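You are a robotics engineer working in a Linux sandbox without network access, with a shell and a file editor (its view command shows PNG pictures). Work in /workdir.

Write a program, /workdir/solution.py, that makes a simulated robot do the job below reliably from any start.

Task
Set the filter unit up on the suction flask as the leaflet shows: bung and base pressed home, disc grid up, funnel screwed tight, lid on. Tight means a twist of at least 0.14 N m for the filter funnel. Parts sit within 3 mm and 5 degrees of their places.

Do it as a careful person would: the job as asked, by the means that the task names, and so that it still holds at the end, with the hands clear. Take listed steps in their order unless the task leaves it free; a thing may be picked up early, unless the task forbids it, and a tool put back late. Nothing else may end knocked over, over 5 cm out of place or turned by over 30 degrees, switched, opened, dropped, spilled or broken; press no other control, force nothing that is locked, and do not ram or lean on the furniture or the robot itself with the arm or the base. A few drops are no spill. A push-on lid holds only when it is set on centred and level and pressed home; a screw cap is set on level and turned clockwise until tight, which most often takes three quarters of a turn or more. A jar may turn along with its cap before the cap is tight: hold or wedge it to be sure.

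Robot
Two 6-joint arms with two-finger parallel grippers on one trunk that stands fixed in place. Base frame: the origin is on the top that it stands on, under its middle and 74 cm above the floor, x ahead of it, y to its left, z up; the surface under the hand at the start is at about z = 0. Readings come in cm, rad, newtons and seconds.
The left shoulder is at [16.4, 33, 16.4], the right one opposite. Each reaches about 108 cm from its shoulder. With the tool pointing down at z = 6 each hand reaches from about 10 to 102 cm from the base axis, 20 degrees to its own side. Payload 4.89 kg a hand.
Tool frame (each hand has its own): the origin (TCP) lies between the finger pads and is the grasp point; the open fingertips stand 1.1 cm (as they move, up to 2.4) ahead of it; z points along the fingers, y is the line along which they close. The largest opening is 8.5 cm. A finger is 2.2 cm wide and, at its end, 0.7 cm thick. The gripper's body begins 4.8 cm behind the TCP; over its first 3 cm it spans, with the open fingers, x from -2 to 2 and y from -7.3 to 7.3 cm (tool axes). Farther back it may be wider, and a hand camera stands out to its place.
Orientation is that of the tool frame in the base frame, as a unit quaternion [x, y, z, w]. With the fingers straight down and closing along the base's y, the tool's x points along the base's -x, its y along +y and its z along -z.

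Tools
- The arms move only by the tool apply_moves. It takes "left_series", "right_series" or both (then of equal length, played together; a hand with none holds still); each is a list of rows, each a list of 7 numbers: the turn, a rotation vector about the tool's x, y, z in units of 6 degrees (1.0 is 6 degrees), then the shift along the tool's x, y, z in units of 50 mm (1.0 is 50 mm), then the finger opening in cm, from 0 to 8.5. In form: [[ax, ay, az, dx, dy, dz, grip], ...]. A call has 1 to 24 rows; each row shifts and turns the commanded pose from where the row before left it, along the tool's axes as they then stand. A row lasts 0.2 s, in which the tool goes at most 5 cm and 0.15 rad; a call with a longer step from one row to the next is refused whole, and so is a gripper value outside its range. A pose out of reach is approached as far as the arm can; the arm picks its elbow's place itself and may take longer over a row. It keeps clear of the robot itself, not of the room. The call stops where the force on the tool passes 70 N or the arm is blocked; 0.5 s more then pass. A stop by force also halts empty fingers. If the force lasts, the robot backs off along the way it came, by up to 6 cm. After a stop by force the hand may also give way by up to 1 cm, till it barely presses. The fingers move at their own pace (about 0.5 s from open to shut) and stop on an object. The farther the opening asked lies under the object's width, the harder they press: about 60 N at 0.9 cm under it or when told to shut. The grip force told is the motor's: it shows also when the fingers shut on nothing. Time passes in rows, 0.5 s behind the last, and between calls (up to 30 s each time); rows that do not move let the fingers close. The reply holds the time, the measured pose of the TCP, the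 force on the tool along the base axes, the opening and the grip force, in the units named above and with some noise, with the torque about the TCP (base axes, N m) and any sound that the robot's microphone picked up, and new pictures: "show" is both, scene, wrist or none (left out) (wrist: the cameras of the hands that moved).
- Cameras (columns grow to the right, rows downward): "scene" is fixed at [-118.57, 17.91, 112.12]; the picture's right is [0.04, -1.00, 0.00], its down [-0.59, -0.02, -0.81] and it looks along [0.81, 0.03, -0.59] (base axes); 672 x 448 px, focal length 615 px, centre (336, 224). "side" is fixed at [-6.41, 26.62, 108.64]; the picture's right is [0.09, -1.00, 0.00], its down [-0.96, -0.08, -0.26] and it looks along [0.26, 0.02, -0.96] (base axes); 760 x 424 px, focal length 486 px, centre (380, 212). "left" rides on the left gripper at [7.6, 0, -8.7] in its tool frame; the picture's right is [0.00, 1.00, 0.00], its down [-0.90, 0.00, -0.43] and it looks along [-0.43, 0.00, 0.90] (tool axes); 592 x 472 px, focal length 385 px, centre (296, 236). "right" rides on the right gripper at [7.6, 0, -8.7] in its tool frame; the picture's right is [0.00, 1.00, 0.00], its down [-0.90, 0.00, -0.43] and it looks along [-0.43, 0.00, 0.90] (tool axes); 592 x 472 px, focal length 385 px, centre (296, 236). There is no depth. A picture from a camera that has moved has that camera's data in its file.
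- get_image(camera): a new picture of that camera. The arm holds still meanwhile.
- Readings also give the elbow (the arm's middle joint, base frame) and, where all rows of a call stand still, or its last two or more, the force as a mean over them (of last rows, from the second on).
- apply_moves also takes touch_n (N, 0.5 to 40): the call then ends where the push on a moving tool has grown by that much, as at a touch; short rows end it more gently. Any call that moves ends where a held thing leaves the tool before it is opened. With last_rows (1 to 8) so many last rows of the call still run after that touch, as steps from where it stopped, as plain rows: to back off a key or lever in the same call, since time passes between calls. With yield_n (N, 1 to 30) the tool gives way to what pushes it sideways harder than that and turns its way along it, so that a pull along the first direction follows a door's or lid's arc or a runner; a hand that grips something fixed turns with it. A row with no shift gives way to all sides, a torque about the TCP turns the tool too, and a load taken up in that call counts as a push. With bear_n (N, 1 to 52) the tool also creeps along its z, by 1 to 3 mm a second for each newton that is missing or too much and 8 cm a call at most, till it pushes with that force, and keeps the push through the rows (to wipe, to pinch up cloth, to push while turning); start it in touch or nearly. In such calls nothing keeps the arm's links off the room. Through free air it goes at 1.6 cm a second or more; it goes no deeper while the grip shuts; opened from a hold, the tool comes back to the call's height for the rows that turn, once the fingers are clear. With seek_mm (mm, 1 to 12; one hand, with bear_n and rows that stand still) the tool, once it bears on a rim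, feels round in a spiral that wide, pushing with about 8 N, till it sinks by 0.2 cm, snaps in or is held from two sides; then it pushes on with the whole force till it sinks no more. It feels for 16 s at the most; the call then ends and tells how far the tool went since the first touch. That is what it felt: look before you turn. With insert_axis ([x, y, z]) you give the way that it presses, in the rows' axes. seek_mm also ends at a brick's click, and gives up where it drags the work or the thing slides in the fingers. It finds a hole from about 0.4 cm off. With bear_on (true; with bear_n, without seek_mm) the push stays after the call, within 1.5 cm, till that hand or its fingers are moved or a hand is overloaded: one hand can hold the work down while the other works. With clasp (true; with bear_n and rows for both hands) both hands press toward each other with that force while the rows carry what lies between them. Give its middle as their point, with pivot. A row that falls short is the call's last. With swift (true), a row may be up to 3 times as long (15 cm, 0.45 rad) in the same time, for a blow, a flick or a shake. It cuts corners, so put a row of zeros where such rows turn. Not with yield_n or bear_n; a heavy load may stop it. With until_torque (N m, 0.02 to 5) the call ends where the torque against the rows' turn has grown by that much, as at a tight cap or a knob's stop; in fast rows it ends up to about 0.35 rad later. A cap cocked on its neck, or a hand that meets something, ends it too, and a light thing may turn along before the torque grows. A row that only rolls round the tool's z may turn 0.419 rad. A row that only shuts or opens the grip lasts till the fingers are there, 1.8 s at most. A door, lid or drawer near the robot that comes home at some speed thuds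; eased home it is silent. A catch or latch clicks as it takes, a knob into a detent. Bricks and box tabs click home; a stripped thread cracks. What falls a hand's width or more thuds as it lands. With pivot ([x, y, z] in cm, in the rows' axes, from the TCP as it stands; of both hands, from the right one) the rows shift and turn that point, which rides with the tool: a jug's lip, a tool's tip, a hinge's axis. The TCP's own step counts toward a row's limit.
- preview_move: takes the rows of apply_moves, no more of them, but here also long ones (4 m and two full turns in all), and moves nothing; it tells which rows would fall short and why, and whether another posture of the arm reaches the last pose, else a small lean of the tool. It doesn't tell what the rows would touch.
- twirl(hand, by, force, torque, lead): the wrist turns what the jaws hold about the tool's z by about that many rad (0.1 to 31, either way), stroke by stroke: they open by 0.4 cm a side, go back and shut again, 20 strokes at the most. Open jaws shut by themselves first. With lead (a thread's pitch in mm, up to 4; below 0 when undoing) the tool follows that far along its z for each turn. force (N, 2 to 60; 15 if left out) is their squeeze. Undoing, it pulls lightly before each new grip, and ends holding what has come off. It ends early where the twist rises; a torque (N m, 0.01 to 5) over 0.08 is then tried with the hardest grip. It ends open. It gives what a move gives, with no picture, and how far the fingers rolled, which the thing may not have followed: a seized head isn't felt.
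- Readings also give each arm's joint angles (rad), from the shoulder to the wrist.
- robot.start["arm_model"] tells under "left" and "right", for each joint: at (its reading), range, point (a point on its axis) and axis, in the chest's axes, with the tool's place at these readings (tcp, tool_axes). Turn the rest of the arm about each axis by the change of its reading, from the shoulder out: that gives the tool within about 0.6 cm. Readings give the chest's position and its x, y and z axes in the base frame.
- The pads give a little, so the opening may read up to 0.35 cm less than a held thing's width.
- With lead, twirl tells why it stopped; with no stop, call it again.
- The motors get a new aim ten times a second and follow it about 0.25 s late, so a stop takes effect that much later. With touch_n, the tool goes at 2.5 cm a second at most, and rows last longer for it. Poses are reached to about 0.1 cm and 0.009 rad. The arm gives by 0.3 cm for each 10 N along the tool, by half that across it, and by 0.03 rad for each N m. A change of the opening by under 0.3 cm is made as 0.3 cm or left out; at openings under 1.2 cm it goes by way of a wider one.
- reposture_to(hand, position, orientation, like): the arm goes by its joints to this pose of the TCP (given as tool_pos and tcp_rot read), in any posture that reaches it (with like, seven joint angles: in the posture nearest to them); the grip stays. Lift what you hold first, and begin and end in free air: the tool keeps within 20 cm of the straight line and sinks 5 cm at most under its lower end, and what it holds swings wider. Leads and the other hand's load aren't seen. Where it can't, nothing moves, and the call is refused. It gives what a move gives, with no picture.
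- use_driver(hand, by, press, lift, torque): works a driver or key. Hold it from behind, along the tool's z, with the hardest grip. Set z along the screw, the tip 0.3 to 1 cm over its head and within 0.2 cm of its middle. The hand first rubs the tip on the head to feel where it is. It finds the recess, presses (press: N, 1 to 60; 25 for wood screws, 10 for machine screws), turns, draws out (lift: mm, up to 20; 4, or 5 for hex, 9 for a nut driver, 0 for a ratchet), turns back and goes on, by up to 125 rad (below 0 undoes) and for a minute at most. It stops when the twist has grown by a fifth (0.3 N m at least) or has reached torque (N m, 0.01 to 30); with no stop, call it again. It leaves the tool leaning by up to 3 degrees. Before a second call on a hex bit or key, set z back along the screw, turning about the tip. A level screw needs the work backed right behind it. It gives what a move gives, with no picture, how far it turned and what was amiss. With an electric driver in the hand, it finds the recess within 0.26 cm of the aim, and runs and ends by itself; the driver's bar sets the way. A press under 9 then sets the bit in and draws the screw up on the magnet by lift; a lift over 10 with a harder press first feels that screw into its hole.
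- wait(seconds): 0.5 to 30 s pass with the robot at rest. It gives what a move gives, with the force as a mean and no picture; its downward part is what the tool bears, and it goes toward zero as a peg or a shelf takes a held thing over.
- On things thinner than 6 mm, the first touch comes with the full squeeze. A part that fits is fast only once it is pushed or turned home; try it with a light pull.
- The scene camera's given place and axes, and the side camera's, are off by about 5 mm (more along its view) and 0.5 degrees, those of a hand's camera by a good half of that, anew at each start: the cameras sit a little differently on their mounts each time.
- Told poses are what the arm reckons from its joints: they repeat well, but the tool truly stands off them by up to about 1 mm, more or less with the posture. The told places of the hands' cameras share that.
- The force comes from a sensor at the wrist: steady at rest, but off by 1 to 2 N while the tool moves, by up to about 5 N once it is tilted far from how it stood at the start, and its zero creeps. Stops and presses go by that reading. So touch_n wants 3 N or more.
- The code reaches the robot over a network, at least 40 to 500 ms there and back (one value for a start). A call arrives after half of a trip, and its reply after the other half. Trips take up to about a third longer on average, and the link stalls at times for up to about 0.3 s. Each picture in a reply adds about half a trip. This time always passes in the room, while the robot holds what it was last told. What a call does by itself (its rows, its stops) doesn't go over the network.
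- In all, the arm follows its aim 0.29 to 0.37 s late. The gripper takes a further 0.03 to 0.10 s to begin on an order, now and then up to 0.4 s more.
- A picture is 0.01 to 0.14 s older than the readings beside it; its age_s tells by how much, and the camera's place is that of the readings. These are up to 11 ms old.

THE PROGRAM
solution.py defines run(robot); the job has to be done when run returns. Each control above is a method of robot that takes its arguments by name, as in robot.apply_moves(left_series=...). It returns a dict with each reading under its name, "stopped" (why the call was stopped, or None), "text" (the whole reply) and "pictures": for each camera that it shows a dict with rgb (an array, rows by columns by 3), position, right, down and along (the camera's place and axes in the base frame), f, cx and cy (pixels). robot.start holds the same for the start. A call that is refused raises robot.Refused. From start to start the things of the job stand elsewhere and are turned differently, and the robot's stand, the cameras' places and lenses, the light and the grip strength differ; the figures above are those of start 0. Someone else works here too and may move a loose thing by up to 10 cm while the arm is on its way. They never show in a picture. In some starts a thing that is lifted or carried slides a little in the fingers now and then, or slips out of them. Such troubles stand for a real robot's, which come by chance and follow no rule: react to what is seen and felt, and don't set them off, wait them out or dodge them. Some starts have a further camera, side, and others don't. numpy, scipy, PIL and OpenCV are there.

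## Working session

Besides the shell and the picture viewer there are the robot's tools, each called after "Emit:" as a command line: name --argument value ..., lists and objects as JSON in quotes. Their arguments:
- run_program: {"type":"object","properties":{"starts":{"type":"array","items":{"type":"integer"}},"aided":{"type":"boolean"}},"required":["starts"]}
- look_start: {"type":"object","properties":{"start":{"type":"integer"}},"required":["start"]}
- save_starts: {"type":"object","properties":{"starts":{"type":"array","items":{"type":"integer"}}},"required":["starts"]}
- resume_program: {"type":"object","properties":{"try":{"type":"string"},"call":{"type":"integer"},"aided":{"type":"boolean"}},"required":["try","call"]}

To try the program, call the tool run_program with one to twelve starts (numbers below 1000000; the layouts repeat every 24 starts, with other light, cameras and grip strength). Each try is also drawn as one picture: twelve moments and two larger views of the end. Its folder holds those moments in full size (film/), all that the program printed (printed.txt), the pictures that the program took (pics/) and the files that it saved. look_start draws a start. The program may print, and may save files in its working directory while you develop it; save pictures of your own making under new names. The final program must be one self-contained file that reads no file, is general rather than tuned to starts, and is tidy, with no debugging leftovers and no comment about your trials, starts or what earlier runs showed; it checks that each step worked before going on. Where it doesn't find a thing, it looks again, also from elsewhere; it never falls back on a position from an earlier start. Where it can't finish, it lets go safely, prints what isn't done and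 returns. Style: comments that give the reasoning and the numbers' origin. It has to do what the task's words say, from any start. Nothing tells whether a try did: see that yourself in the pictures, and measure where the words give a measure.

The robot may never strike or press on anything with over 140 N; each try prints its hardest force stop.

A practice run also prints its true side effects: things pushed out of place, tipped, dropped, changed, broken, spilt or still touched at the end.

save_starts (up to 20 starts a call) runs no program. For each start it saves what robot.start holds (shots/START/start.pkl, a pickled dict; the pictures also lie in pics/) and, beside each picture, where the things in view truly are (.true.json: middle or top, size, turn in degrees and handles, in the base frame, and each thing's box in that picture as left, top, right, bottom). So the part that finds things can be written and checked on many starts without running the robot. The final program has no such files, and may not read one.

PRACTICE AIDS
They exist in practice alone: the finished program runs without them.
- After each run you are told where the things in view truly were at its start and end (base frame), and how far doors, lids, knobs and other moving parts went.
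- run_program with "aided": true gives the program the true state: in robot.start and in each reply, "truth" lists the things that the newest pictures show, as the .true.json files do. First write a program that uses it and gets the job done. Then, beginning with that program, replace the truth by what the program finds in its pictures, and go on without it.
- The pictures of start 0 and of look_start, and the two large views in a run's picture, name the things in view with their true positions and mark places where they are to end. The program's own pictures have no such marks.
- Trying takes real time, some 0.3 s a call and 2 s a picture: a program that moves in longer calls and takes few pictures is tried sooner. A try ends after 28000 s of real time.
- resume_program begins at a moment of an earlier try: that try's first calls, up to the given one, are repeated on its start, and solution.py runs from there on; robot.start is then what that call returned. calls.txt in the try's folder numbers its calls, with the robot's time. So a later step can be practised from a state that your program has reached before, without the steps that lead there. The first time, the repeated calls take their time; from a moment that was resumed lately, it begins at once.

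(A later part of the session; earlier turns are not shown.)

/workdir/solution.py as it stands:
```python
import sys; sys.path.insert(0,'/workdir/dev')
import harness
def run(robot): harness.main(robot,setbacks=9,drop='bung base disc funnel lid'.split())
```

```bash
cd /workdir; cat src/70_survey.py src/84_grasp.py; cat /tmp/a.py
```

```text
# ---------------------------------------------------------------------------
# Looking the bench over.
# ---------------------------------------------------------------------------

LOOKOUT = 72.0      # height of the wrist while surveying: the fingers stay 20 cm above a leaflet
NOD = 0.13          # the upper arm moves the hand by 6 cm with this turn


def covered(view, points):
    """Which points a view shows well inside its picture, and near enough to make things out."""
    return view.shows(points, 25) & (norm(points - view.eye) < 85)


def pan_toward(hand, point):
    """About the first joint's angle that brings the hand over a point."""
    offset = point * MIRROR[hand][:3] - SHOULDER
    return np.arctan2(offset[1], offset[0]) - 0.3


def lookout(pan, lift, roll=0.0, height=LOOKOUT):
    """The posture with the upper arm as given, the wrist raised, and the hand hanging down."""
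    pitch = np.arccos(min((height - SHOULDER[2] - UPPER_ARM * np.cos(lift)) / FOREARM, 0.9))
    pitch = max(pitch, np.arcsin(np.clip((2 - UPPER_ARM * np.sin(lift)) / FOREARM, 0, 1)))
    elbow = max(pitch - lift, 0.5)
    return np.array([pan, lift, elbow, lift + elbow, np.pi / 2, roll])


def leeway(space, now, room):
    """Postures with the hand high up, all over the range in which the upper arm is free to move."""
    pans = now[0] + 0.1 * np.arange(min(int((-2.5 - now[0]) / 0.1), 0), max((2.5 - now[0]) / 0.1, 1))
    lifts = now[1] + NOD * np.arange(min(int((-0.8 - now[1]) / NOD), 0), max((0.6 - now[1]) / NOD, 1))
    postures = np.array([[lookout(pan, lift, now[5], LOOKOUT + 17) for lift in lifts] for pan in pans])
    free = space.no_tighter(postures, now, room)
    regions = ndimage.label(free[:, :, :FIRST_OF_FOREARM].all(2))[0]
    return postures[(regions == regions[pans == now[0], lifts == now[1]]) & free.all(2)]


def stations(space, now, toward):
    """Triples of tool poses, 6 cm apart, that need no turn of the first joint between."""
    hand, facing = space.hand, pan_toward(space.hand, toward)
    options = np.vstack([now[:2], leeway(space, now, 0.0)[:, :2]])
    options = options[np.abs(options[:, 0] - facing) <= max(1.0, abs(now[0] - facing))]
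    up, out = np.array([[0, 0, -0.17, 0, 0, 0], [0, NOD, -NOD, 0, 0, 0]])
    arms, apart = [], np.full(len(options), 9.0)
    # Each is the one that is farthest from those before, so that the range's very corners are used.
    while len(arms) < 28 and apart.max() > 0:
        upper = options[np.argmax(apart)]
        apart = np.minimum(apart, norm(options - upper))
        # As long as there is doubt all round the upper arm, the elbow has to do it alone.
        step = next((step for step in (out, -out) if norm(options - upper - step[:2]).min() < 0.01), -up)
        arms += [lookout(*upper, height=LOOKOUT + more) + [0 * up, step, up] for more in (0, 14)]
    attitudes = [frame(np.zeros(3), np.sin(lean) * heading(bearing) - np.cos(lean) * Z,
                       heading(bearing + np.pi / 2)) @ inv(CAMERA)
                 for bearing in circle(8) for lean in (0.05, 0.45, 0.8)]
    triples = []
    for arm in arms:
        vectors = links(hand, arm)
        knees = np.array(on_links(WRIST_SIDE, UPPER_ARM, fore=FOREARM)) @ vectors
        for attitude in attitudes:
            z, poses = attitude[:3, 2], np.tile(attitude, (3, 1, 1))
            poses[:, :3, 3] = knees + WRIST_LINK * MIRROR[hand][1] * unit(np.cross(z, vectors[0, 1])) + TOOL_LINK * z
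            triples.append(poses)
    return np.array(triples)


class Survey:
    """Takes the hand cameras to wherever they show the most of what is still to be seen."""

    def __init__(self, rig, bench, space_of):
        self.rig, self.bench, self.space_of = rig, bench, space_of
        self.views, self.times_seen = [], np.zeros(GRID_SIZE[:2])

    def needs(self, wanted):
        """Sample points on ground not seen as often as wanted, and in doubtful space; and weights."""
        ground = np.clip(wanted - self.times_seen, 0, 2)[::4, ::4] * 16
        # A small patch of doubt beside a shoulder keeps the whole arm from turning.
        matters = wanted ** 2 + 12 * sum(within(24, shoulder_of(hand)) for hand in HANDS)
        air = self.bench.suspect(self.bench.measured()) * 0.7 ** self.bench.tries
        air = (air * matters[..., None])[::2, ::2, ::4] * [2, 1, 0.5]
        return (np.vstack([PLACES[::4, ::4][ground > 0], VOXELS[::2, ::2, ::4][air > 0.6]]),
                np.r_[ground[ground > 0], air[air > 0.6]])

    def offers(self, space, points, weights, toward):
        """The stations that would show enough, each with its worth."""
        hand, now = space.hand, self.rig.joints(space.hand)
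        triples = stations(space, now, toward)
        joints, room = space.rate(triples)
        fit = room > min(0.0, space.clearance(now) - 0.05)
        trial = copy.copy(self.rig.latest[hand])
        for poses, q in zip(triples[fit], joints[fit]):
            trial.pose, trial.balls = poses[0] @ CAMERA, self.rig.balls(**{hand: q[0]})
            gain = weights @ covered(trial, points)
            if gain > 150 and not any(norm(view.eye - trial.eye) < 10 and angle(
                    view.pose[:3, 2], trial.pose[:3, 2]) < 0.3 for view in self.views):
                yield gain / (1 + norm((q[0] - now) * LEVER) / 600), space, q

    def visit_best(self, wanted, toward):
        """One more station; False if none helps."""
        rig, needs = self.rig, self.needs(wanted)
        offers = [offer for hand in HANDS for offer in self.offers(self.space_of(hand), *needs, toward)]
        for _, space, triple in sorted(offers, key=lambda offer: -offer[0]):
            route = Route(space, rig.joints(space.hand), triple[0], 2.5)
            if space.no_tighter(triple, route.start, 0.0).all() and route.free(route.start, route.goal):
                views = []
                for joints in triple:
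                    rig.go(space.hand, joints)
                    views.append(rig.look(space.hand))
                self.bench.add(views)
                self.bench.update()
                self.views.append(views[0])
                self.times_seen += covered(views[0], PLACES)
                return True
        return False

    def cover(self, wanted, most, toward):
        """Visits stations until each cell was seen as often as wanted says."""
        for _ in range(most):
            if not self.visit_best(wanted, toward):
                break
        for camera in self.rig.fixed_cameras:
            self.bench.look_through(self.rig.look(camera))
        self.bench.update()
        for hand in HANDS:
            self.rig.calibrate(hand)
        for view in self.views:
            view.pose = view.told @ self.rig.mount[view.name]
# ---------------------------------------------------------------------------
# Choosing the hand and the hold, and where to change them if need be.
# ---------------------------------------------------------------------------

STAND_OFF = 6.0     # from here the hand goes straight in, with the part in the middle of its picture
HOVER = 3.0         # and from this height a part is let straight down
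REGRASP = 8.0       # the cost of a change of grip; an unhandy hold or a tight corner costs 1 to 3
FULL_SWING = 26.0   # from this far off its axis, a shoulder's housing gets past the whole stack
# tool is the tool's pose in the part's frame, joints the posture from which it goes in.
Way = collections.namedtuple("Way", "cost hand hold tool joints")


class Planner:
    """The ways to take one part and to set it somewhere, as things stand now."""

    def __init__(self, place, part, failures):
        self.place, self.part, self.failures = place, part, failures
        self.work = [flat(place.last_seen[FLASK]), place.last_seen[part]]
        self.parked = {hand: place.parking(hand, self.work) for hand in HANDS}
        self.swing = {hand: place.swing(hand) for hand in HANDS}

    def space(self, hand, width, pose, rise):
        shut = gripper_balls(width)     # the tips move forward as the fingers close
        return Space(hand, self.parked[OTHER[hand]], self.place.obstacles(self.part), self.place.bench.field,
                     self.place.rig.bumps[hand], min(width + PLAY, WIDE_OPEN), shut[shut[:, 3] < 0.5],
                     self.part.cylinders(pose) + self.part.cylinders(shift(rise * Z) @ pose))

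    def ways(self, hand, hold, pose, rise, setting, sides=24):
        """The sides from which a hold can be taken at a pose, or given up there; the best first.

        The empty hand moves along its fingers, the loaded one straight up or down by rise.
        """
        grasps = np.array([turn(side * Z) for side in circle(sides)]) @ hold.tool
        tools = pose @ grasps
        # The fingers point no higher than level, and close along a line that is roughly level.
        usable = (tools[:, 2, 2] < 0.05) & (np.abs(tools[:, 2, 1]) < 0.6)
        grasps, tools = grasps[usable], tools[usable]
        if not len(tools):
            return []
        runs = np.stack([tools @ shift(-STAND_OFF * Z), tools @ shift(-STAND_OFF / 2 * Z), tools,
                         shift(rise / 2 * Z) @ tools, shift(rise * Z) @ tools], 1)
        space = self.space(hand, hold.width, pose, rise)
        joints, least = space.rate(runs[:, ::-1] if setting else runs, self.swing[hand])
        found = []
        for grasp, tool, run in zip(grasps[least > 0], tools[least > 0], joints[least > 0]):
            cramped = np.mean(np.clip(2.5 - space.clearance(run), 0, None) ** 2) / 2
            # The last joint needs some way left for corrections.
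            cramped += 3 * max(0.0, np.abs(run[:, 5]).max() - 2.7)
            far = self.place.remoteness(hand, run[0], self.place.rig.joints(hand)) / 150
            # Whatever the lean, the fingers don't go a third time to where they have failed.
            failed = sum(norm(tool[:3, 3] - other[:3, 3]) < 2.5 and abs(tool[:3, 1] @ other[:3, 1]) > 0.95
                         for other in self.failures)
            if failed < 2:
                found.append(Way(cramped + far + 4 * abs(tool[2, 1]) + 4 * failed, hand, hold, grasp, run[0]))
        return sorted(found, key=cost_of)

    def takings(self, hand, hold, pose, sides=24):
        return self.ways(hand, hold, pose, lift_of(self.part, pose), False, sides)

    def releases(self, hand, hold, pose, felt=0.2):
        """The last bit of the way down is left to the sense of touch."""
        return self.ways(hand, hold, shift(felt * Z) @ pose, HOVER - felt, True)

    def seatings(self, hand, hold):
        seat = SEATS[self.part]
        # Fingertips may come down on the seat's rim, so the last bit is left to the sense of touch.
        foot = seat.loose + 0.4
        return self.ways(hand, hold, shift(self.work[0] + foot * Z), seat.rim + HOVER - foot, True)

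    def direct(self):
        """For each hand and hold that can set the part on its seat, the cost of that."""
        return {(hand, hold): hold.cost + ways[0].cost for hand in HANDS for hold in HOLDS[self.part]
                if hold.cost is not None for ways in [self.seatings(hand, hold)] if ways}

    def free_spots(self):
        """A few places with room all round."""
        place = self.place
        room = np.min([place.bench.field[:, :, 1], place.bench.field[:, :, 12] - 5,
                       distance_to_cylinders(PLACES + Z, place.obstacles(self.part)),
                       distance_to_cylinders(PLACES + Z, MAST) - 5,
                       distance_to_cylinders(PLACES + Z, COLUMN["left"] + COLUMN["right"]) - 10], 0)
        room = place.top * np.minimum(room, 14) - 0.02 * norm(PLACES - self.work[1])
        for _ in range(6):
            if room.max() > 5:
                spot = PLACES.reshape(-1, 3)[np.argmax(room)]
                room[within(14, spot)] = 0
                yield spot

    def layings(self):
        """Pairs of a pose in which to let the part go, and the pose in which it then rests."""
        part = self.part
        # A flat part that is let go on its edge, leaning, tips onto its foot: a way to turn it over.
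        tilts = {BUNG: [(0, 0), (90, 90)], BASE: [(90, 90)], DISC: [(0, 0), (45, 0), (90, 90)],
                 FUNNEL: [(0, 0), (91, 91)], LID: [(0, 0), (45, 0), (75, 0)]}[part]
        for spot, (released, rest) in itertools.product(self.free_spots(), tilts):
            for yaw in circle(8 if released else 1):
                yield part.resting(spot, released * DEG, yaw), part.resting(spot, rest * DEG, yaw)

    def detours(self):
        """What each hand and hold costs, with up to three changes of grip; and where to change."""
        @functools.cache
        def reachable(pose):
            return {(hand, hold): ways[0].cost for hand in HANDS for hold in HOLDS[self.part]
                    for ways in [self.takings(hand, hold, np.reshape(pose, (4, 4)), 8)] if ways}

        costs, layings = dict(self.direct), list(self.layings())
        for _ in range(3):
            onward = [min((cost + costs.get(key, np.inf) for key, cost in reachable(tuple(rest.flat)).items()),
                          default=np.inf) + 4 * angle(released[:3, 2], rest[:3, 2]) for released, rest in layings]
            for rest_cost, (released, _) in zip(onward, layings):
                for key, cost in reachable(tuple(released.flat)).items():
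                    costs[key] = min(costs.get(key, np.inf), REGRASP + cost + rest_cost)
        return costs, [(cost, *laying) for cost, laying in zip(onward, layings) if cost < np.inf]

    def grasps(self):
        """The ways to take the part from which it can reach its seat; the best first."""
        pose = self.place.poses[self.part]
        takings = [way for hand in HANDS for hold in HOLDS[self.part] for way in self.takings(hand, hold, pose)]

        def rated(costs):
            ways = [way._replace(cost=way.cost + costs.get((way.hand, way.hold), np.inf)) for way in takings]
            return sorted((way for way in ways if way.cost < np.inf), key=cost_of)

        ways = rated(self.direct)
        if takings and (not ways or ways[0].cost > REGRASP + 4):
            ways = rated(self.detours[0])
        return ways or self.makeshift_grasps(pose)

    def makeshift_grasps(self, pose):
        """Ways to take the part with any hold in which it can be laid down to advantage."""
        found = []
        for hand, hold in itertools.product(HANDS, makeshifts(self.part)):
            ways = self.takings(hand, hold, pose, 48)
            if ways and any(self.releases(hand, hold, released) for _, released, _ in self.detours[1]):
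                found += ways
        return sorted(found, key=cost_of)


def crampedness(place, spot, shoulder_room):
    """The cost of turning the funnel by half a turn, if the flask stood at that spot."""
    if any(norm(flat(spot - shoulder_of(hand))) < shoulder_room for hand in HANDS):
        return np.inf
    trial = place.supposing(spot, PARTS[:PARTS.index(FUNNEL) + 1])
    planner = Planner(trial, FUNNEL, [])
    options = [planner.ways(hand, TWIST, trial.poses[FUNNEL], HOVER, False) for hand in HANDS]
    return min((ways[11].cost for ways in options if len(ways) > 11), default=np.inf)


def removal(planner, shoulder_room):
    """A way to take the flask by its neck, and a short step that gives the arms room to work on it."""
    place, here = planner.place, planner.work[0]
    others = MAST + COLUMN["left"] + COLUMN["right"]
    others += [c for part, pose in place.poses.items() if norm(flat(pose[:3, 3]) - here) > 1
               for c in part.cylinders(pose)]
    takings = sorted((way for hand in HANDS for hold in HOLDS[FLASK]
                      for way in planner.takings(hand, hold, shift(here))), key=cost_of)
    for distance in (4.0, 8.0, 12.0):
        spots = here + ring(distance, 0, 12)
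        room = np.minimum(place.bench.field[cells(spots + Z)], distance_to_cylinders(spots + Z, others))
        spots = spots[(room > FLASK.radius + 1) & (place.top[cells(spots[:, :2])] > 0)]
        costs = np.array([crampedness(place, spot, shoulder_room) for spot in spots])
        for spot in spots[np.argsort(costs)[:np.isfinite(costs).sum()]]:
            there = Planner(place.supposing(spot, place.stack), FLASK, [])
            for way in takings[:60]:
                if any(np.allclose(way.tool, other.tool) for other in there.takings(way.hand, way.hold, shift(spot))):
                    return way, spot - here
    raise Setback("the flask stands where no hand can work on it")


def cost_of(way):
    return way.cost


def lift_of(part, pose):
    """How far to lift a part straight up. An upright base has its stem in a hole."""
    return 0.6 if part is FLASK else 7.0 if part is BASE and pose[2, 2] > 0.9 else HOVER
import sys; sys.path.insert(0,'/workdir/dev')
from ck import *
import glob,re
def roughness(views):
    least=np.full(GRID_SIZE[:2],np.inf); shown=np.zeros(GRID_SIZE[:2])
    for view in views:
        _,energy,grain=detail(view)
        seen=covered(view,PLACES+Z)
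        if seen.any(): least[seen]=np.minimum(least[seen],sample(cv2.dilate(energy,np.ones((7,7))),view.project(PLACES[seen]+Z)[:,None])[:,0]/grain)
        shown+=seen
    return least,shown
def img(l,T):
    im=cv2.applyColorMap(np.uint8(np.clip(np.log2(np.minimum(l,999))*32,0,255)),cv2.COLORMAP_JET); im[np.isinf(l)]=90; im[l<4]=255
    return cv2.resize(im[30:150,40:200],None,fx=4,fy=4,interpolation=0)
out=[]
for r,k in(('045_start55',5),('045_start49',5)):
    F=sorted(glob.glob(f'/workdir/runs/{r}/sv_*'),key=lambda f:int(re.search(r'sv_(\d+)',f)[1])); print([f[-8:] for f in F])
    i=max(j for j,f in enumerate(F) if int(re.search(r'sv_(\d+)',f)[1])<110)
    for f in F[i],F[i+3]:
        V,fx,T=pickle.load(open(f,'rb')); print(len(V)); out.append(img(roughness(V)[0],T))
cv2.imwrite('/workdir/v/m1.png',mont(out,2))
```

```bash
cd /workdir; cat dev/harness.py dev/build.py dev/ck.py dev/sm.sh dev/ed.py; sed -n 1,20p src/10_geometry.py
```

```text
# dev wrapper: logs, checkpoints, resume
import sys,os; sys.path.insert(0,'/workdir/dev')
from exp import *
import lib, traceback
from t_map import draw
from mont import mont
class Spy:
    def __init__(s,robot,n=0): s.r=robot; s.start=robot.start; s.Refused=robot.Refused; s.n=n; s.T={}; s.upd(robot.start)
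    def upd(s,r): s.T.update({t['name']:t for t in r.get('truth',[])})
    def __getattr__(s,k):
        f=getattr(s.r,k)
        def g(**kw):
            if DROP and k=='apply_moves' and len(kw)==1 and job.place.load:
                (h,(part,_)),=job.place.load.items(); rows=kw.get(h+'_series')
                if rows and DROP.get(part.name) and np.any(np.array(rows)[:,:6]):
                    n=DROP[part.name]; DROP[part.name]=max(0,n-len(rows))
                    if n<=len(rows):
                        rows=[list(x) for x in rows[:n+1]]; g0=rows[0][6]
                        for x in rows[max(0,n-2):]: x[6]=min(8.5,g0+2.0)
                        s.n+=2; f(**{h+'_series':rows}); r=dict(f(**{h+'_series':[[0]*6+[g0]]*3})); s.upd(r)
                        r['stopped']='the held thing left the tool'; log('DROPPED left the tool [\'',part.name,r[h+'_tool_pos']); return r
            s.n+=1; r=f(**kw); s.upd(r)
            if k!='get_image':
                h='left' if 'left_series' in kw else 'right'; opt={a:b for a,b in kw.items() if 'series' not in a}
                extra=[l for l in r['text'].split('\n') if not l.startswith(('left_','right_','chest','time','left joints','right joints'))]
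                rows=kw.get(h+'_series',[[0]*7])
                if opt or extra or (not np.any(np.array(rows)[:,:6]) and r[h+'_gripper_force']>2): log(f"  {h[0]} {opt} n{len(rows)} g{rows[-1][6]:.1f}",r[h+'_tool_pos'],'F',r[h+'_force'],'M',r[h+'_moment'],'op',r[h+'_opening'],r[h+'_gripper_force'],[e.replace('the force on the tool changed by as much as was asked','TOUCH').split('; the commanded')[0].replace('stopped in row','st').replace(f' ({h} hand)','')[:170] for e in extra] or '')
            return r
        return g
spy=None; t0=time.time(); fitn=[0]
def log(*a):
    with open('log.txt','a') as f: print(f'[{spy.n} {time.time()-t0:.0f}s]',*a,file=f)
def true(part):
    t=spy.T.get(NAMES[part.name]); return f"TRUE {t['centre']} y{t['yaw']} t{t['tilt']} z{t['foot_top_z'][0]}" if t else ''
def say(part,P): return f"{part.middle(P)} tilt {angle(P[:3,2],Z)/DEG:.1f} z {P[2,3]:.2f}"
def short(a):
    if isinstance(a,Part): return a.name
    if isinstance(a,str): return a
    if isinstance(a,Way): return f"way({a.hand} {np.arctan2(-a.hold.tool[0,2],-a.hold.tool[2,2])/DEG:.0f} c{a.cost:.1f})"
    return ''
def trace(cls,name):
    f=getattr(cls,name)
    def g(self,*a,**k):
        log(name,*[x for x in map(short,a) if x]); return f(self,*a,**k)
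    setattr(cls,name,g)
lastfit=[]
def save_fit(tag,fit):
    pickle.dump((fit.pose,fit.views),open(f'fit_{spy.n:04d}_{tag}.pkl','wb'))
    try: cv2.imwrite(f'fit_{spy.n:04d}_{tag}.jpg',mont([cv2.resize(draw(v,[fit],2,30),(330,330)) for v in fit.views[-3:]],3))
    except Exception as e: log('nodraw',e)
def instrument():
    View.__getstate__=lambda s:{k:v for k,v in s.__dict__.items() if k not in('edges','colours')}
    Rig.__getstate__=lambda s:{k:({a:b for a,b in v.items() if a!='pictures'} if k=='readings' else v) for k,v in s.__dict__.items() if k!='robot'}
    Job.__getstate__=lambda s:{k:v for k,v in s.__dict__.items() if k!='troubles'}
    fi=Fit.__init__
    def init(s,*a,**k): fi(s,*a,**k); lastfit[:]=lastfit[-3:]+[s]
    Fit.__init__=init
    for n in 'pick_up grip deliver lay_down set_on press_home screw_tight let_go locate withdraw make_room'.split(): trace(Job,n)
    for n in 'search lose'.split(): trace(Workplace,n)
    def after(cls,name,fn):
        f=getattr(cls,name)
        def g(self,*a,**k):
            r=None
            try: r=f(self,*a,**k); return r
            finally: fn(self,r,*a)
        setattr(cls,name,g)
    def conf(s,r,part,views,*a):
        f=lastfit[-1]; log('confirm',part.name,r,len(views),'m%.2f s%.2f n%d'%(getattr(f,'merit',-1),f.support,f.count),say(part,f.pose),true(part)); save_fit('c'+part.name,f)
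    after(Workplace,'confirm',conf)
    def insp(s,r,part,views,*a):
        f=min(lastfit[-3:],key=lambda f:unlikeness(f.pose,s.place.poses.get(part,lastfit[-1].pose))); log('inspect',r,part.name,len(views),'s%.2f n%d'%(f.support,f.count),say(part,f.pose),true(part)); save_fit('i'+part.name,f)
    after(Job,'inspect',insp)
    def hold(s,r,hand):
        view=lastfit[-1].views[0]; part,h=s.place.load[view.name]; f=min(lastfit[-3:],key=lambda f:norm((f.pose-view.tool@inv(h.tool)).ravel()))
        log('hold',part.name,['%.2f'%x.support for x in lastfit[-3:] if x.views[0] is view],f.count,f.offset*f.spread*[1,1,1,57,57,57],say(part,f.pose),true(part)); save_fit('h'+part.name,f)
    after(Job,'check_hold',hold)
    after(Groping,'missed',lambda s,r,o:log('    MISS',o,'z %.2f'%job.held_pose(*job.place.load)[2,3],'next',s.best()))
    lg=Job.let_go
    def let_go(s,hand):
        if hand in s.place.load: log('    PUT',s.place.load[hand][0].name,s.held_pose(hand)[:3,3]-flat(s.place.last_seen[FLASK]))
        return lg(s,hand)
    Job.let_go=let_go
    after(Workplace,'spot',lambda s,r,part,views,*a:log('spot',part.name,r,len(views),say(part,s.poses[part]) if r else '',true(part)))
    after(Survey,'cover',lambda s,r,*a:pickle.dump((s.views,[s.rig.latest[c] for c in s.rig.fixed_cameras],dict(spy.T)),open(f'sv_{spy.n}.pkl','wb')))
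    sg=lib.sightings
    def sight(part,*a,**k):
        F=sg(part,*a,**k); log('  sightings',[(round(f.merit,2),*map(int,part.middle(f.pose)[:2]),int(angle(f.pose[:3,2],Z)/DEG)) for f in F[:3]]); return F
    lib.sightings=sight
    def checkpoint(s,*a): pickle.dump(s,open(f'ck_{spy.n}.pkl','wb')); log('CHECKPOINT')
    m=Job.mount
    def mount(s,part):
        if part in s.place.stack: return
        if part.name==STOP[0]: checkpoint(s); raise SystemExit
        checkpoint(s)
        try: return m(s,part)
        except Exception as e:
            log('SETBACK',repr(e)); STOP[1]-=1
            if STOP[1]<0: print('too many',repr(e)); traceback.print_exc(file=open('log.txt','a')); raise SystemExit
            raise
    Job.mount=mount
STOP=[None,3]; DROP={}
def relink(job):
    N={p.name:p for p in PARTS}
    def fix(x):
        if isinstance(x,Part): return N[x.name]
        if type(x) is dict: return {fix(k):fix(v) for k,v in x.items()}
        if type(x) in(list,tuple,set): return type(x)(fix(v) for v in x)
        return x
    for o in job,job.place: o.__dict__.update(fix(o.__dict__))
    job.place.__dict__.setdefault('mapped_without',{BASE:1}); job.place.bench.__dict__.setdefault('origins',np.zeros(len(job.place.bench.points))); job.place.bench.__dict__.setdefault('stations',1); job.place.__dict__.setdefault('dead_ends',{h:[] for h in HANDS})
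def main(robot,resume=None,stop=None,setbacks=3,drop=()):
    global spy,t0,job
    np.set_printoptions(legacy='1.25'); t0=time.time()
    STOP[:]=stop,setbacks; rng=np.random.default_rng(int(np.sum(robot.start['pictures']['scene']['rgb'])) if robot.start.get('pictures',{}).get('scene') else 0); DROP.update({p:int(rng.integers(7,28)) for p in drop})
    if not hasattr(Job,'_i'): instrument(); Job._i=1
    try:
        if resume:
            spy=Spy(robot,resume[1]); job=pickle.load(open(f'/workdir/runs/{resume[0]}/ck_{resume[1]}.pkl','rb')); job.rig.robot=spy; relink(job); job.troubles=(Setback,robot.Refused)
        else: spy=Spy(robot); job=Job(spy)
        job.run()
    except SystemExit: pass
    print('stack',len(job.place.stack),'calls',spy.n,'real',round(time.time()-t0),'cpu',round(time.process_time()))
import glob
open('/workdir/solution.py','w').write('\n\n'.join(open(f).read().rstrip('\n')+'\n' for f in sorted(glob.glob('/workdir/src/*.py'))))
from t_find import *
import harness
def ck(r,n):
    job=pickle.load(open(f'/workdir/runs/{r}/ck_{n}.pkl','rb')); harness.relink(job); return job
def mapimg(pl,marks=(),scale=5):
    H=pl.bench.heights; im=cv2.applyColorMap(np.uint8(np.clip(H*9,0,255)),cv2.COLORMAP_JET); im[H==0]=90; im[(H>pl.bench.measured())]//=2
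    im=cv2.resize(im,None,fx=scale,fy=scale,interpolation=0)
    px=lambda p:(int((p[1]-GRID_LOW[1]+.5)*scale),int((p[0]-GRID_LOW[0]+.5)*scale))
    for p,P in pl.poses.items(): cv2.circle(im,px(p.middle(P)),int(p.radius*scale),(255,255,255),1); cv2.putText(im,p.name[:2],px(p.middle(P)),0,.4,(255,255,255))
    for b in pl.rig.balls():
        if b[2]<20: cv2.circle(im,px(b),int(b[3]*scale),(0,0,0),1)
    for m in marks: cv2.circle(im,px(m),3,(255,0,255),-1)
    return im[20*scale:150*scale,35*scale:215*scale]
def lean(hold): return round(np.arctan2(-hold.tool[0,2],-hold.tool[2,2])/DEG)
def why(P,pose,holds,hands=HANDS):
  for h in hands:
    for hold in holds:
        tools=pose@np.array([turn(s*Z) for s in circle(24)])@hold.tool
        tools=tools[(tools[:,2,2]<.05)&(abs(tools[:,2,1])<.6)]
        if not len(tools): continue
        runs=np.stack([tools@shift(-6*Z),tools@shift(-3*Z),tools,shift(1.5*Z)@tools,shift(3*Z)@tools],1)
        sp=P.space(h,hold.width,pose); J,l=sp.rate(runs,P.swing[h]); k=np.argmax(l)
        if l[k]>-9:
            c,g=sp.gaps(J[k]); i,b=np.unravel_index(np.argmin(g),g.shape); print(h,hold.width,lean(hold),l[k].round(2),'step',i,'ball',b,c[i,b],J[k,2])
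#!/bin/bash
# summary of runs
cd /workdir/runs
for r in "$@"; do echo "== $r"; python3 - $r <<'P'
import sys,re
L=open(sys.argv[1]+'/log.txt').read().split('\n'); miss=0; o=[]; srch=False
for l in L:
    m=re.match(r'\[(\d+) (\d+)s\]\s+(.*)',l)
    if not m: continue
    n,t,x=m.groups()
    if x.startswith('MISS'): miss+=1
    elif x.startswith('PUT'): o.append(f'{x[4:6]}@'+x.split()[-1].rstrip(']')+(f'm{miss}' if miss else '')); miss=0
    elif x.startswith('grip '): o.append(x[9:].split(' c')[0].replace('right ','r').replace('left ','l'))
    elif x.startswith('SETBACK'): o.append('SLIP' if 'Slipped' in x else f'@{n} '+x[8:110].upper())
    elif x.startswith('search'): o.append('S:'+x[7:9]); srch=True
    elif x.startswith('spot') and 'True' in x and (srch or int(n)>140): o.append(f'found{n} t'+re.search(r'tilt (\d+)',x)[1]+'/'+(re.search(r' t(\d+) z',x) or '??')[1]); srch=False
    elif x.startswith('lose'): o.append('lose:'+x[5:7])
    elif x.startswith('CHECK'): o.append(f'@{n}')
    elif 'until_torque' in x: o.append('T' if 'torque grew' in x else 't')
    if 'heard' in x and 'thud' not in x: o.append(re.search(r"heard: ([^']*)",x)[1])
    if 'leant' in x or 'passed its' in x: o.append(f'@{n} !!'+x[x.rfind(', \'') if 'passed' in x else x.rfind('[\''):][:70])
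print(' '.join(o))
P
done
def sub(p,*pairs):
    p='/workdir/'+p; s=open(p).read()
    for a,b in pairs:
        assert a in s,(p,a)
        s=s.replace(a,b)
    open(p,'w').write(s)
def cut(p,a,b,new):
    p='/workdir/'+p; s=open(p).read(); i=s.index(a); j=s.index(b,i) if b else len(s)
    open(p,'w').write(s[:i]+new+s[j:])
import collections
import contextlib
import copy
import functools
import itertools

import cv2
import numpy as np
from scipy import ndimage
from scipy.spatial.transform import Rotation

# ---------------------------------------------------------------------------
# Geometry. Lengths are in cm, angles in rad, poses are 4 x 4 matrices.
# ---------------------------------------------------------------------------

X, Y, Z = np.eye(3)
HANDS = ("left", "right")
OTHER = {"left": "right", "right": "left"}
DEG = np.pi / 180
```

```bash
cd /workdir; cat > src/00_head.py <<'E'
"""Sets the filter unit up on the suction flask: bung, base, disc, funnel, lid.

The hand cameras first map the bench and find the parts, by fitting their
outlines to edges in the pictures. Each part is then taken with a hold from
which it can reach its seat (by way of the bench, if it has to be turned over
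or passed to the other hand), lined up by eye and let down by touch. Bung and
base are pressed till they snap, and the funnel is turned till it withstands
the twist. Every step is checked. After a setback the hands are freed, what is
lost is looked for, and the step is begun anew.
"""
E
python3 dev/build.py; head -30 solution.py; python3 -c "import solution"; cat src/60_rig.py src/52_parts.py src/56_holds.py
```

```text
"""Sets the filter unit up on the suction flask: bung, base, disc, funnel, lid.

The hand cameras first map the bench and find the parts, by fitting their
outlines to edges in the pictures. Each part is then taken with a hold from
which it can reach its seat (by way of the bench, if it has to be turned over
or passed to the other hand), lined up by eye and let down by touch. Bung and
base are pressed till they snap, and the funnel is turned till it withstands
the twist. Every step is checked. After a setback the hands are freed, what is
lost is looked for, and the step is begun anew.
"""


import collections
import contextlib
import copy
import functools
import itertools

import cv2
import numpy as np
from scipy import ndimage
from scipy.spatial.transform import Rotation

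# ---------------------------------------------------------------------------
# Geometry. Lengths are in cm, angles in rad, poses are 4 x 4 matrices.
# ---------------------------------------------------------------------------

X, Y, Z = np.eye(3)
HANDS = ("left", "right")
OTHER = {"left": "right", "right": "left"}
# ---------------------------------------------------------------------------
# Driving the robot.
# ---------------------------------------------------------------------------

def balls_along(cylinders):
    return np.array([np.r_[c[:3] + t * c[3:6], c[7]] for c in cylinders
                     for t in np.linspace(-c[6], c[6], int(2 * c[6] / c[7]) + 3)[1:-1]])


FIXED_BALLS = balls_along(MAST + COLUMN["left"] + COLUMN["right"])


def steps_along(poses):
    return [inv(a) @ b for a, b in zip(poses, poses[1:])]


class Rig:
    """The robot's calls and its latest readings, in terms of poses."""

    def __init__(self, robot):
        self.robot, self.readings = robot, robot.start
        self.grip = {hand: WIDE_OPEN for hand in HANDS}
        self.mount = {}     # for each hand camera, its true pose in the frame of the told one
        self.fixed_cameras = [name for name in robot.start["pictures"] if name not in HANDS]
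        self.latest, self.snaps = {}, 0
        self.bumps = {hand: [] for hand in HANDS}     # joints at which an arm was stopped, and their weights
        self.open_handed = {hand: [] for hand in HANDS}     # views that show the fingers wide open

    def joints(self, hand):
        return np.delete(self.readings[hand + "_joint angles"], 2)      # the third is a dummy

    def pose(self, hand):
        pose = shift(self.readings[hand + "_tool_pos"])
        pose[:3, :3] = Rotation.from_quat(self.readings[hand + "_tcp_rot"]).as_matrix()
        return pose

    def opening(self, hand):
        return float(np.clip(self.readings[hand + "_opening"], 0, WIDE_OPEN))

    def force(self, hand):
        return np.array(self.readings[hand + "_force"])

    def balls(self, of_the_arm=SEEN_BALLS, **postures):
        """The whole robot as it stands, or with an arm in another posture."""
        balls = [FIXED_BALLS]
        for hand in HANDS:
            centres, radii = robot_balls(hand, postures.get(hand, self.joints(hand)),
                                         gripper_balls(self.opening(hand)), of_the_arm)
            balls.append(np.c_[centres[0], radii])
        return np.vstack(balls)

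    def look(self, camera):
        shot = self.robot.get_image(camera=camera)["pictures"][camera]
        view = View(camera, np.ascontiguousarray(shot["rgb"], np.uint8),
                    frame(shot["position"], shot["along"], shot["right"]), float(shot["f"]),
                    np.array([shot["cx"], shot["cy"]]) - 0.5, self.balls())    # pixels count from 0
        view.pose = view.told @ self.mount.get(camera, np.eye(4))
        self.latest[camera] = view
        if camera in HANDS and self.opening(camera) > WIDE_OPEN - 0.1:
            self.open_handed[camera] = self.open_handed[camera][-30:] + [copy.copy(view)]
        return view

    def calibrate(self, hand):
        self.mount[hand] = mount_of(self.open_handed[hand], WIDE_OPEN)[0]

    def rows(self, hand, steps):
        return [[*map(float, rotvec(step) / (6 * DEG)), *map(float, step[:3, 3] / 5.0),
                 float(self.grip[hand])] for step in steps]

    def send(self, hand, steps, **options):
        """One call, of steps that each begin where the last ends. Gives why it stopped, or None."""
        self.readings = self.robot.apply_moves(**{hand + "_series": self.rows(hand, steps)}, **options)
        remarks = self.readings["text"].split("\n")
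        self.snaps += sum(remark.startswith("heard") and "snap" in remark for remark in remarks)
        return self.readings["stopped"] or next((remark for remark in remarks if "leant" in remark), None)

    def play(self, hand, poses):
        """Along the poses, with a last row at rest to let the arm catch up. Gives what was amiss, or None."""
        poses = [self.pose(hand), *poses, poses[-1]]
        for k in range(0, len(poses) - 1, 24):
            stretch = poses[k:k + 25]
            stopped = self.send(hand, steps_along(stretch))
            if stopped or unlikeness(self.pose(hand), stretch[-1]) > 0.35:
                return stopped or "the arm fell short of its aim"
        return None

    def follow(self, hand, poses):
        """Through free air along the poses; and back again if the air isn't free after all."""
        before = self.joints(hand)
        amiss = self.play(hand, poses)
        if amiss and "left the tool" in amiss:
            raise Slipped("it slipped out of the fingers")
        if amiss:
            moving = 2 if "upper arm" in amiss else 3 if "forearm" in amiss else 6
            self.bumps[hand].append((self.joints(hand), LEVER * (np.arange(6) < moving)))
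            self.play(hand, self.poses_to(hand, before))
            raise Blocked(amiss)

    def straight(self, hand, goal, stride=2.0):
        change = inv(self.pose(hand)) @ goal
        steps = int(max(norm(change[:3, 3]) / stride, norm(rotvec(change)) / 0.1)) + 1
        self.follow(hand, line(self.pose(hand), goal, steps))

    def move_by(self, hand, offset):
        self.straight(hand, shift(offset) @ self.pose(hand), 0.7)

    def poses_to(self, hand, joints):
        """Tool poses along a straight move of the joints, under a row's limits of 5 cm and 0.15 rad apart."""
        poses, fine = [self.pose(hand)], tool_poses(hand, between(self.joints(hand), joints, 0.4))
        for pose in fine[:-1]:
            step = inv(poses[-1]) @ pose
            if norm(step[:3, 3]) > 3.8 or np.trace(step) < 2 + 2 * np.cos(0.105):
                poses.append(pose)
        return poses[1:] + [fine[-1]]

    def go(self, hand, joints):
        self.follow(hand, self.poses_to(hand, joints))

    def feel(self, hand, way, stride, force):
        """Goes the way (base axes) until the push has grown by force. Tells whether it did."""
        count = int(norm(way) / stride) + 1
        step = shift(way @ self.pose(hand)[:3, :3] / count)
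        for done in range(0, count, 24):
            if self.send(hand, [step] * min(24, count - done), touch_n=force):
                return True
        return False

    def set_grip(self, hand, opening):
        self.grip[hand] = float(np.clip(opening, 0, WIDE_OPEN))
        self.rest(hand, 3)

    def rest(self, hand, rows, **options):
        self.send(hand, [np.eye(4)] * rows, **options)
# ---------------------------------------------------------------------------
# The parts, as measured in close-up pictures. Each stands as it is assembled,
# with its foot at height 0.
# ---------------------------------------------------------------------------

class Part:
    """A part of the unit.

    profile is its outside in (radius, height), and hollow goes on from there
    round the inside. rests are the tilts of its axis, in degrees, at which it
    can lie on the bench: one for each side of its convex hull.
    """

    def __init__(self, name, colour, profile, hollow, rims, rests, opaque=None):
        self.name, self.colour, self.rests = name, colour, rests
        self.profile = np.array(profile, float)
        self.radius, self.height = self.profile.max(0)
        self.walls = [(a, b) for a, b in zip(profile, profile[1:]) if b[1] - a[1] > 0.25]
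        self.solid = Solid(rims, self.walls, [profile + hollow] if opaque is None else opaque)
        self.bulk = Solid([], [], [profile + [(0, self.height), (0, 0)]])    # for what it hides

    def middle(self, pose):
        return apply(pose, self.height / 2 * Z)

    def resting(self, spot, tilt, yaw):
        """Its pose on the bench, with its middle over spot."""
        axis = np.sin(tilt) * heading(yaw) + np.cos(tilt) * Z
        lift = np.max(self.profile @ [np.sin(tilt), -np.cos(tilt)])
        return frame(flat(spot - self.height / 2 * axis) + lift * Z, axis)

    def cylinders(self, pose):
        return [cylinder(apply(pose, z0 * Z), apply(pose, z1 * Z), max(r0, r1))
                for (r0, z0), (r1, z1) in self.walls]


FLASK = Part("flask", None,
             profile=[(4.35, 0), (4.35, 0.2), (4.35, 0.4), (4.35, 0.65), (2.05, 7.4), (2.02, 10.6),
                      (2.12, 10.6), (2.12, 11.0)],
             hollow=[], opaque=[], rests=[0],
             rims=[(4.32, 0.7), (2.12, 11.0), (1.7, 10.9)])
BARB_HEIGHT, BARB_REACH = 8.2, 4.9      # the flask's hose barb
BUNG = Part("bung", "blue",
            profile=[(1.48, 0), (1.76, 1.3), (2.1, 1.3), (2.1, 2.7)],
            hollow=[(0.66, 2.7), (0.48, 2.4), (0.48, 0)], rests=[0, 64.5, 90, 180],
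            rims=[(2.1, 2.7), (0.66, 2.7), (2.1, 1.3), (1.48, 0)])
BASE = Part("base", "orange",
            profile=[(0.37, 0), (0.495, 0.1), (0.495, 4.8), (1.1, 4.8), (1.1, 5.4), (0.85, 5.4), (2.77, 6.0),
                     (2.77, 7.1), (2.45, 7.1), (2.45, 8.2)],
            hollow=[(2.2, 8.2), (2.12, 7.8), (0, 7.8), (0, 0)], rests=[90, 67.5, 105, 180],
            rims=[(2.45, 8.2), (2.2, 8.2), (2.76, 7.1), (2.77, 6.0), (1.1, 5.37), (1.08, 4.8), (0.37, 0)])
DISC = Part("disc", "white",
            profile=[(2.05, 0), (2.05, 0.9)], hollow=[(0, 0.9), (0, 0)], rests=[0, 90, 180],
            rims=[(1.99, 0.88), (2.04, 0)])
FUNNEL = Part("funnel", "orange",
              profile=[(2.88, 0), (2.88, 1.63), (2.41, 2.15), (2.75, 7.8)], hollow=[],
              opaque=[[(2.59, 0), (2.88, 0), (2.88, 1.63), (2.41, 2.15), (1.8, 2.15), (2.5, 1.3)]],
              rests=[91, 0, 180],
              rims=[(2.74, 7.8), (2.88, 0), (2.59, 0), (2.89, 1.63), (2.43, 2.15),
                    (2.57, 4.46), (2.72, 6.7)])     # the last two are its graduation marks
LID = Part("lid", "white",
           profile=[(2.2, 0), (2.4, 0.6), (2.85, 0.6), (2.85, 0.95), (0.79, 1.0), (0.79, 2.5), (0.68, 2.6)],
           hollow=[(0, 2.6), (0, 0)], rests=[0, 142, 180],
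           rims=[(2.85, 0.95), (2.84, 0.6), (0.68, 2.6), (2.2, 0)])
PARTS = [FLASK, BUNG, BASE, DISC, FUNNEL, LID]
# ---------------------------------------------------------------------------
# Where each part goes, and the ways to hold it.
# ---------------------------------------------------------------------------

TOUCH = 4.0     # N: just over what the force sensor is off by while the tool moves
# The part that takes it, and the heights of its foot over the bench: where it meets that part's
# rim, under which it has surely gone in, where it rests unpressed, and where it is home.
# slack is how far off the middle it still goes in, under a push of so many N: a taper guides bung and
# stem if they are pushed firmly, the others would only tilt. The order is the leaflet's.
Seat = collections.namedtuple("Seat", "carrier rim entered loose home slack push")
SEATS = {BUNG: Seat(FLASK, 11.0, 10.3, 9.8, 9.7, 0.22, 10.0),
         BASE: Seat(BUNG, 12.4, 9.0, 7.7, 7.6, 0.2, 20.0),
         DISC: Seat(BASE, 15.8, 15.6, 15.4, 15.4, 0.09, TOUCH),
         FUNNEL: Seat(BASE, 15.8, 15.5, 15.2, 14.75, 0.11, TOUCH),
         LID: Seat(FUNNEL, 22.55, 22.25, 22.0, 22.0, 0.2, TOUCH)}
PLAY = 1.8      # by how much the fingers open wider than what they go round


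class Hold:
    """A way to hold a part, the same from every side of its axis.

    The pads meet it at height, where it has that width, depth behind their
    tips. lean is the angle between the fingers and the part's downward axis,
    positive with the camera toward its foot. Where the part is low, a leaning
    pad meets it aside from its middle, so that its corner stays off the bench.
    cost tells how unhandy the hold is for setting the part on; None if unfit.
    """

    def __init__(self, width, height, depth=0.0, aside=0.0, lean=0.0, cost=None):
        self.width, self.cost = width, cost
        self.contact = np.array([aside * np.sign(round(np.sin(2 * lean), 3)), 0, fingertip(width) - depth])
        # The tool in the part's frame.
        self.tool = shift(height * Z) @ turn(lean * Y) @ frame(np.zeros(3), -Z, X) @ shift(-self.contact)

    def suits(self, part):
        """Whether the part stays off the palm, the knuckles and the camera."""
        balls = np.vstack([gripper_balls(self.width), CAMERA_BALLS])
        balls = balls[balls[:, 3] > 2]
        gaps = distance_to_cylinders(apply(self.tool, balls[:, :3]), part.cylinders(np.eye(4)))
        return np.all(gaps > balls[:, 3] + 0.3)


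def holds_of(part):
    for degrees in range(-165, 181, 15):
        lean, steep = degrees * DEG, abs(degrees)
        # A long part's foot is seen best from a camera that leans toward it.
        long_cost = abs(degrees - 35) / 30 if steep <= 90 else None
        # A short one hides its seat from a camera that leans the other way.
        short_cost = max(degrees / 25, -degrees / 12) if steep <= 45 else None
        if part is FLASK and steep <= 90:
            yield Hold(4.2, 10.4, 1.0, 0.0, lean)
        if part is BUNG:
            yield Hold(4.2, 2.05, 0.8, 0.3, lean, short_cost) if steep < 120 else Hold(4.2, 1.6, 0.6, 0.6, lean)
        if part is BASE:
            yield Hold(5.5, 6.55, 1.3, 0.0, lean, long_cost)
        if part is DISC:
            # The tips end 0.45 cm over its foot, for it sinks 0.4 cm into the base.
            yield Hold(4.1, 0.75 if steep <= 90 else 0.2, 0.3, 0.7, lean, 0 if steep == 0 else None)
        if part is FUNNEL:
            yield Hold(5.35, 6.0, 1.3, 0.0, lean, long_cost)
            yield Hold(5.76, 1.0, 1.2, 0.0, lean)
        if part is LID and steep <= 45:
            yield Hold(1.6, 2.1, 0.8, 0.5, lean, short_cost)
        if part is LID and steep > 45:
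            yield Hold(5.7, 0.8, 0.6, 0.4, lean)


def makeshifts(part):
    """Holds by the very fingertips, just to get a part out of a corner."""
    places = {BUNG: [(4.2, 2.05)], BASE: [(5.5, 6.55), (1.0, 2.5)], DISC: [(4.1, 0.8)],
              FUNNEL: [(5.45, 7.0), (5.76, 0.8)], LID: [(1.6, 2.1)]}[part]
    holds = [Hold(width, height, 0.6, 0.7 * (part.height < 3), lean)
             for width, height in places for lean in circle(36) - 175 * DEG]
    # What has rolled up to something leaves no room for a finger on that side, but can be taken by its ends.
    if part in (BUNG, DISC, FUNNEL):
        for sense in (-1, 1):
            holds.append(Hold(part.height, 0.0, 1.3 - part.radius))
            holds[-1].tool = shift(part.height / 2 * Z) @ turn(sense * np.pi / 2 * X) @ holds[-1].tool
    return [hold for hold in holds if hold.suits(part)]


HOLDS = {part: [hold for hold in holds_of(part) if hold.suits(part)] for part in PARTS}
# For screwing, the funnel is taken from above, as deep as the knuckles allow.
TWIST = Hold(5.4, FUNNEL.height, 2.6)
```

Emit:
run_program --starts '[100,101]' --aided false

```text
start 100: the program ran to its end; ended at 539 s after 292 calls; force stops 0; side effects: none; picture: runs/046_start100/film.png
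truly, at the start (base frame, cm): suction flask middle [69.6, 62.3, 5.5], turned -127.0 degrees; filter disc middle [52.0, 51.8, 0.5], turned 40.0 degrees; funnel lid middle [65.7, 28.3, 1.3], turned -75.0 degrees; silicone bung middle [63.7, 44.4, 1.4], turned -69.0 degrees; filter base middle [55.4, 17.6, 2.8], turned -116.0 degrees; filter funnel middle [37.8, 38.8, 2.8], turned -20.0 degrees; filter leaflet middle [38.3, 69.3, 13.3], turned 41.0 degrees; stem holder middle [37.8, 23.7, 1.8], turned 45.0 degrees
truly, at the end (base frame, cm): suction flask middle [69.6, 62.6, 5.5], turned -159.0 degrees; filter disc middle [69.8, 62.7, 15.9], turned -9.0 degrees; funnel lid middle [69.8, 62.7, 23.3], turned -45.0 degrees; silicone bung middle [69.8, 62.7, 11.1], turned -93.0 degrees; filter base middle [69.8, 62.7, 11.7], turned -135.0 degrees; filter funnel middle [69.8, 62.7, 18.7], turned 45.0 degrees
The filter unit is set up.

start 101: the program ran to its end; ended at 523 s after 282 calls; force stops 0; side effects: none; picture: runs/046_start101/film.png
truly, at the start (base frame, cm): suction flask middle [51.9, -53.0, 5.5], turned -25.0 degrees; filter disc middle [66.7, -26.6, 0.5], turned 110.0 degrees; funnel lid middle [26.0, -25.4, 1.3], turned -165.0 degrees; silicone bung middle [41.1, -21.3, 1.4], turned -152.0 degrees; filter base middle [58.1, -39.1, 2.8], turned 55.0 degrees; filter funnel middle [32.3, -34.6, 2.8], turned 44.0 degrees; filter leaflet middle [32.7, -60.5, 13.3], turned 132.0 degrees; green oxygen sensor middle [23.6, -8.1, 4.3], turned 135.0 degrees; blue acidity sensor middle [21.1, -5.5, 4.3], turned 135.0 degrees; yellow turbidity sensor middle [18.5, -3.0, 4.3], turned 135.0 degrees; red conductivity sensor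 middle [16.0, -0.4, 4.3], turned 135.0 degrees; stem holder middle [68.2, -54.1, 1.8], turned 135.0 degrees; wiper shaft middle [13.4, 2.1, 5.5], turned 135.0 degrees; sensor holder middle [17.0, -1.4, 2.5], turned 135.0 degrees; wiper brush middle [10.1, 5.4, 4.0], turned 135.0 degrees
truly, at the end (base frame, cm): suction flask middle [52.0, -53.1, 5.5], turned -66.0 degrees; filter disc middle [51.9, -52.9, 15.9], turned 56.0 degrees; funnel lid middle [51.9, -52.8, 23.3], turned -45.0 degrees; silicone bung middle [51.9, -52.9, 11.1], turned -48.0 degrees; filter base middle [51.9, -52.9, 11.7], turned -14.0 degrees; filter funnel middle [51.9, -52.9, 18.7], turned -106.0 degrees
The filter unit is set up.
```

View /workdir/runs/046_start100/film.png

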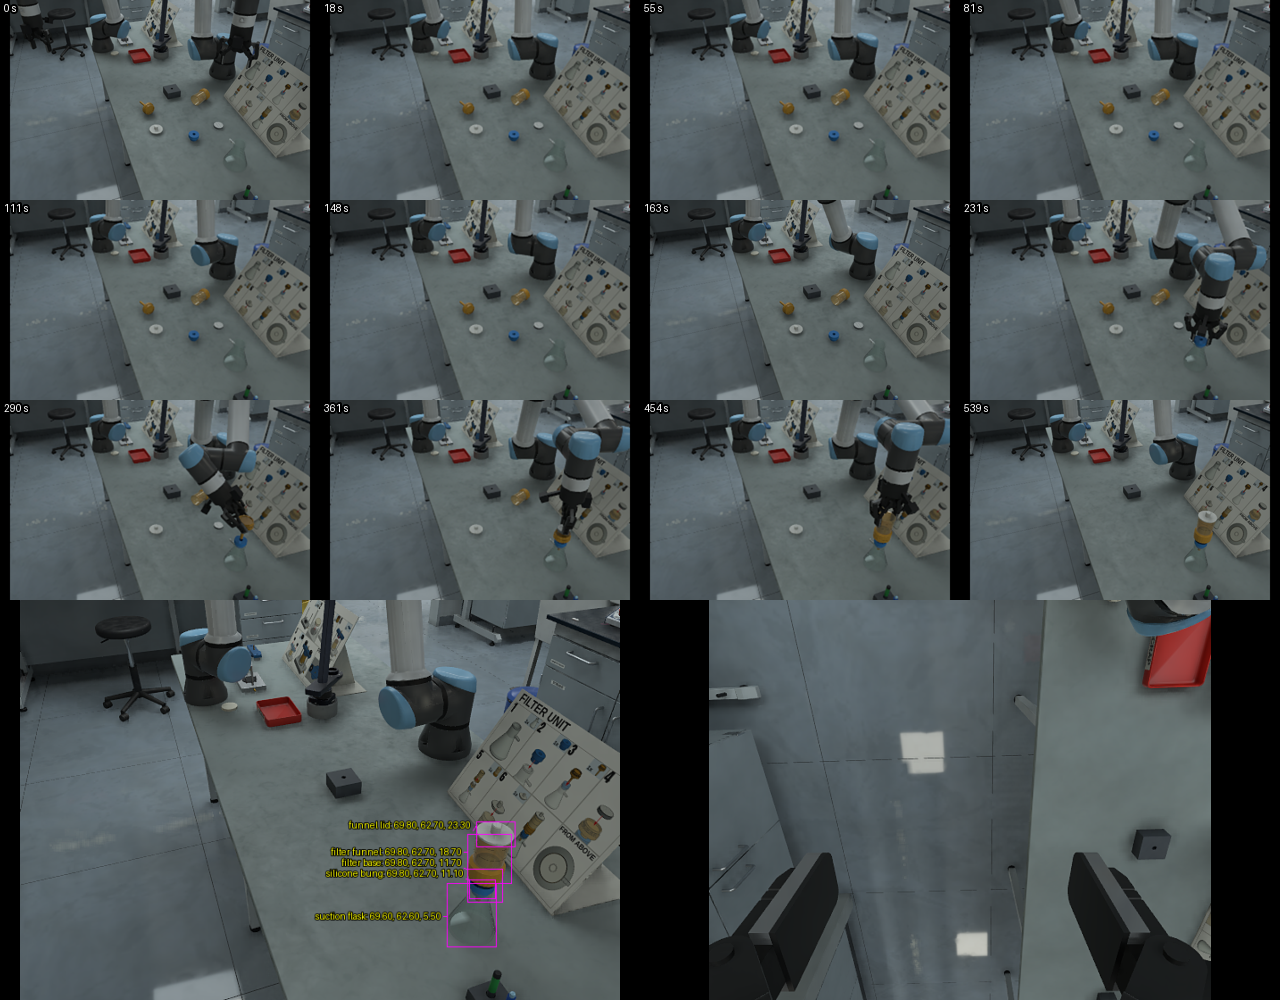

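```bash
cd /workdir; cp solution.py v/solution_046.py; ls runs/046_start100; ls runs/044_start37 | grep -E "ck_|sv_"; ls runs/044_start24 | grep -E "ck_|sv_"
```

```text
calls.txt
film
film.png
pics
printed.txt
solution.py
ck_0.pkl
ck_123.pkl
ck_180.pkl
ck_210.pkl
ck_378.pkl
ck_564.pkl
ck_618.pkl
ck_797.pkl
ck_849.pkl
ck_918.pkl
ck_0.pkl
ck_102.pkl
ck_184.pkl
ck_225.pkl
ck_262.pkl
ck_277.pkl
ck_292.pkl
ck_307.pkl
ck_323.pkl
ck_338.pkl
ck_353.pkl
```

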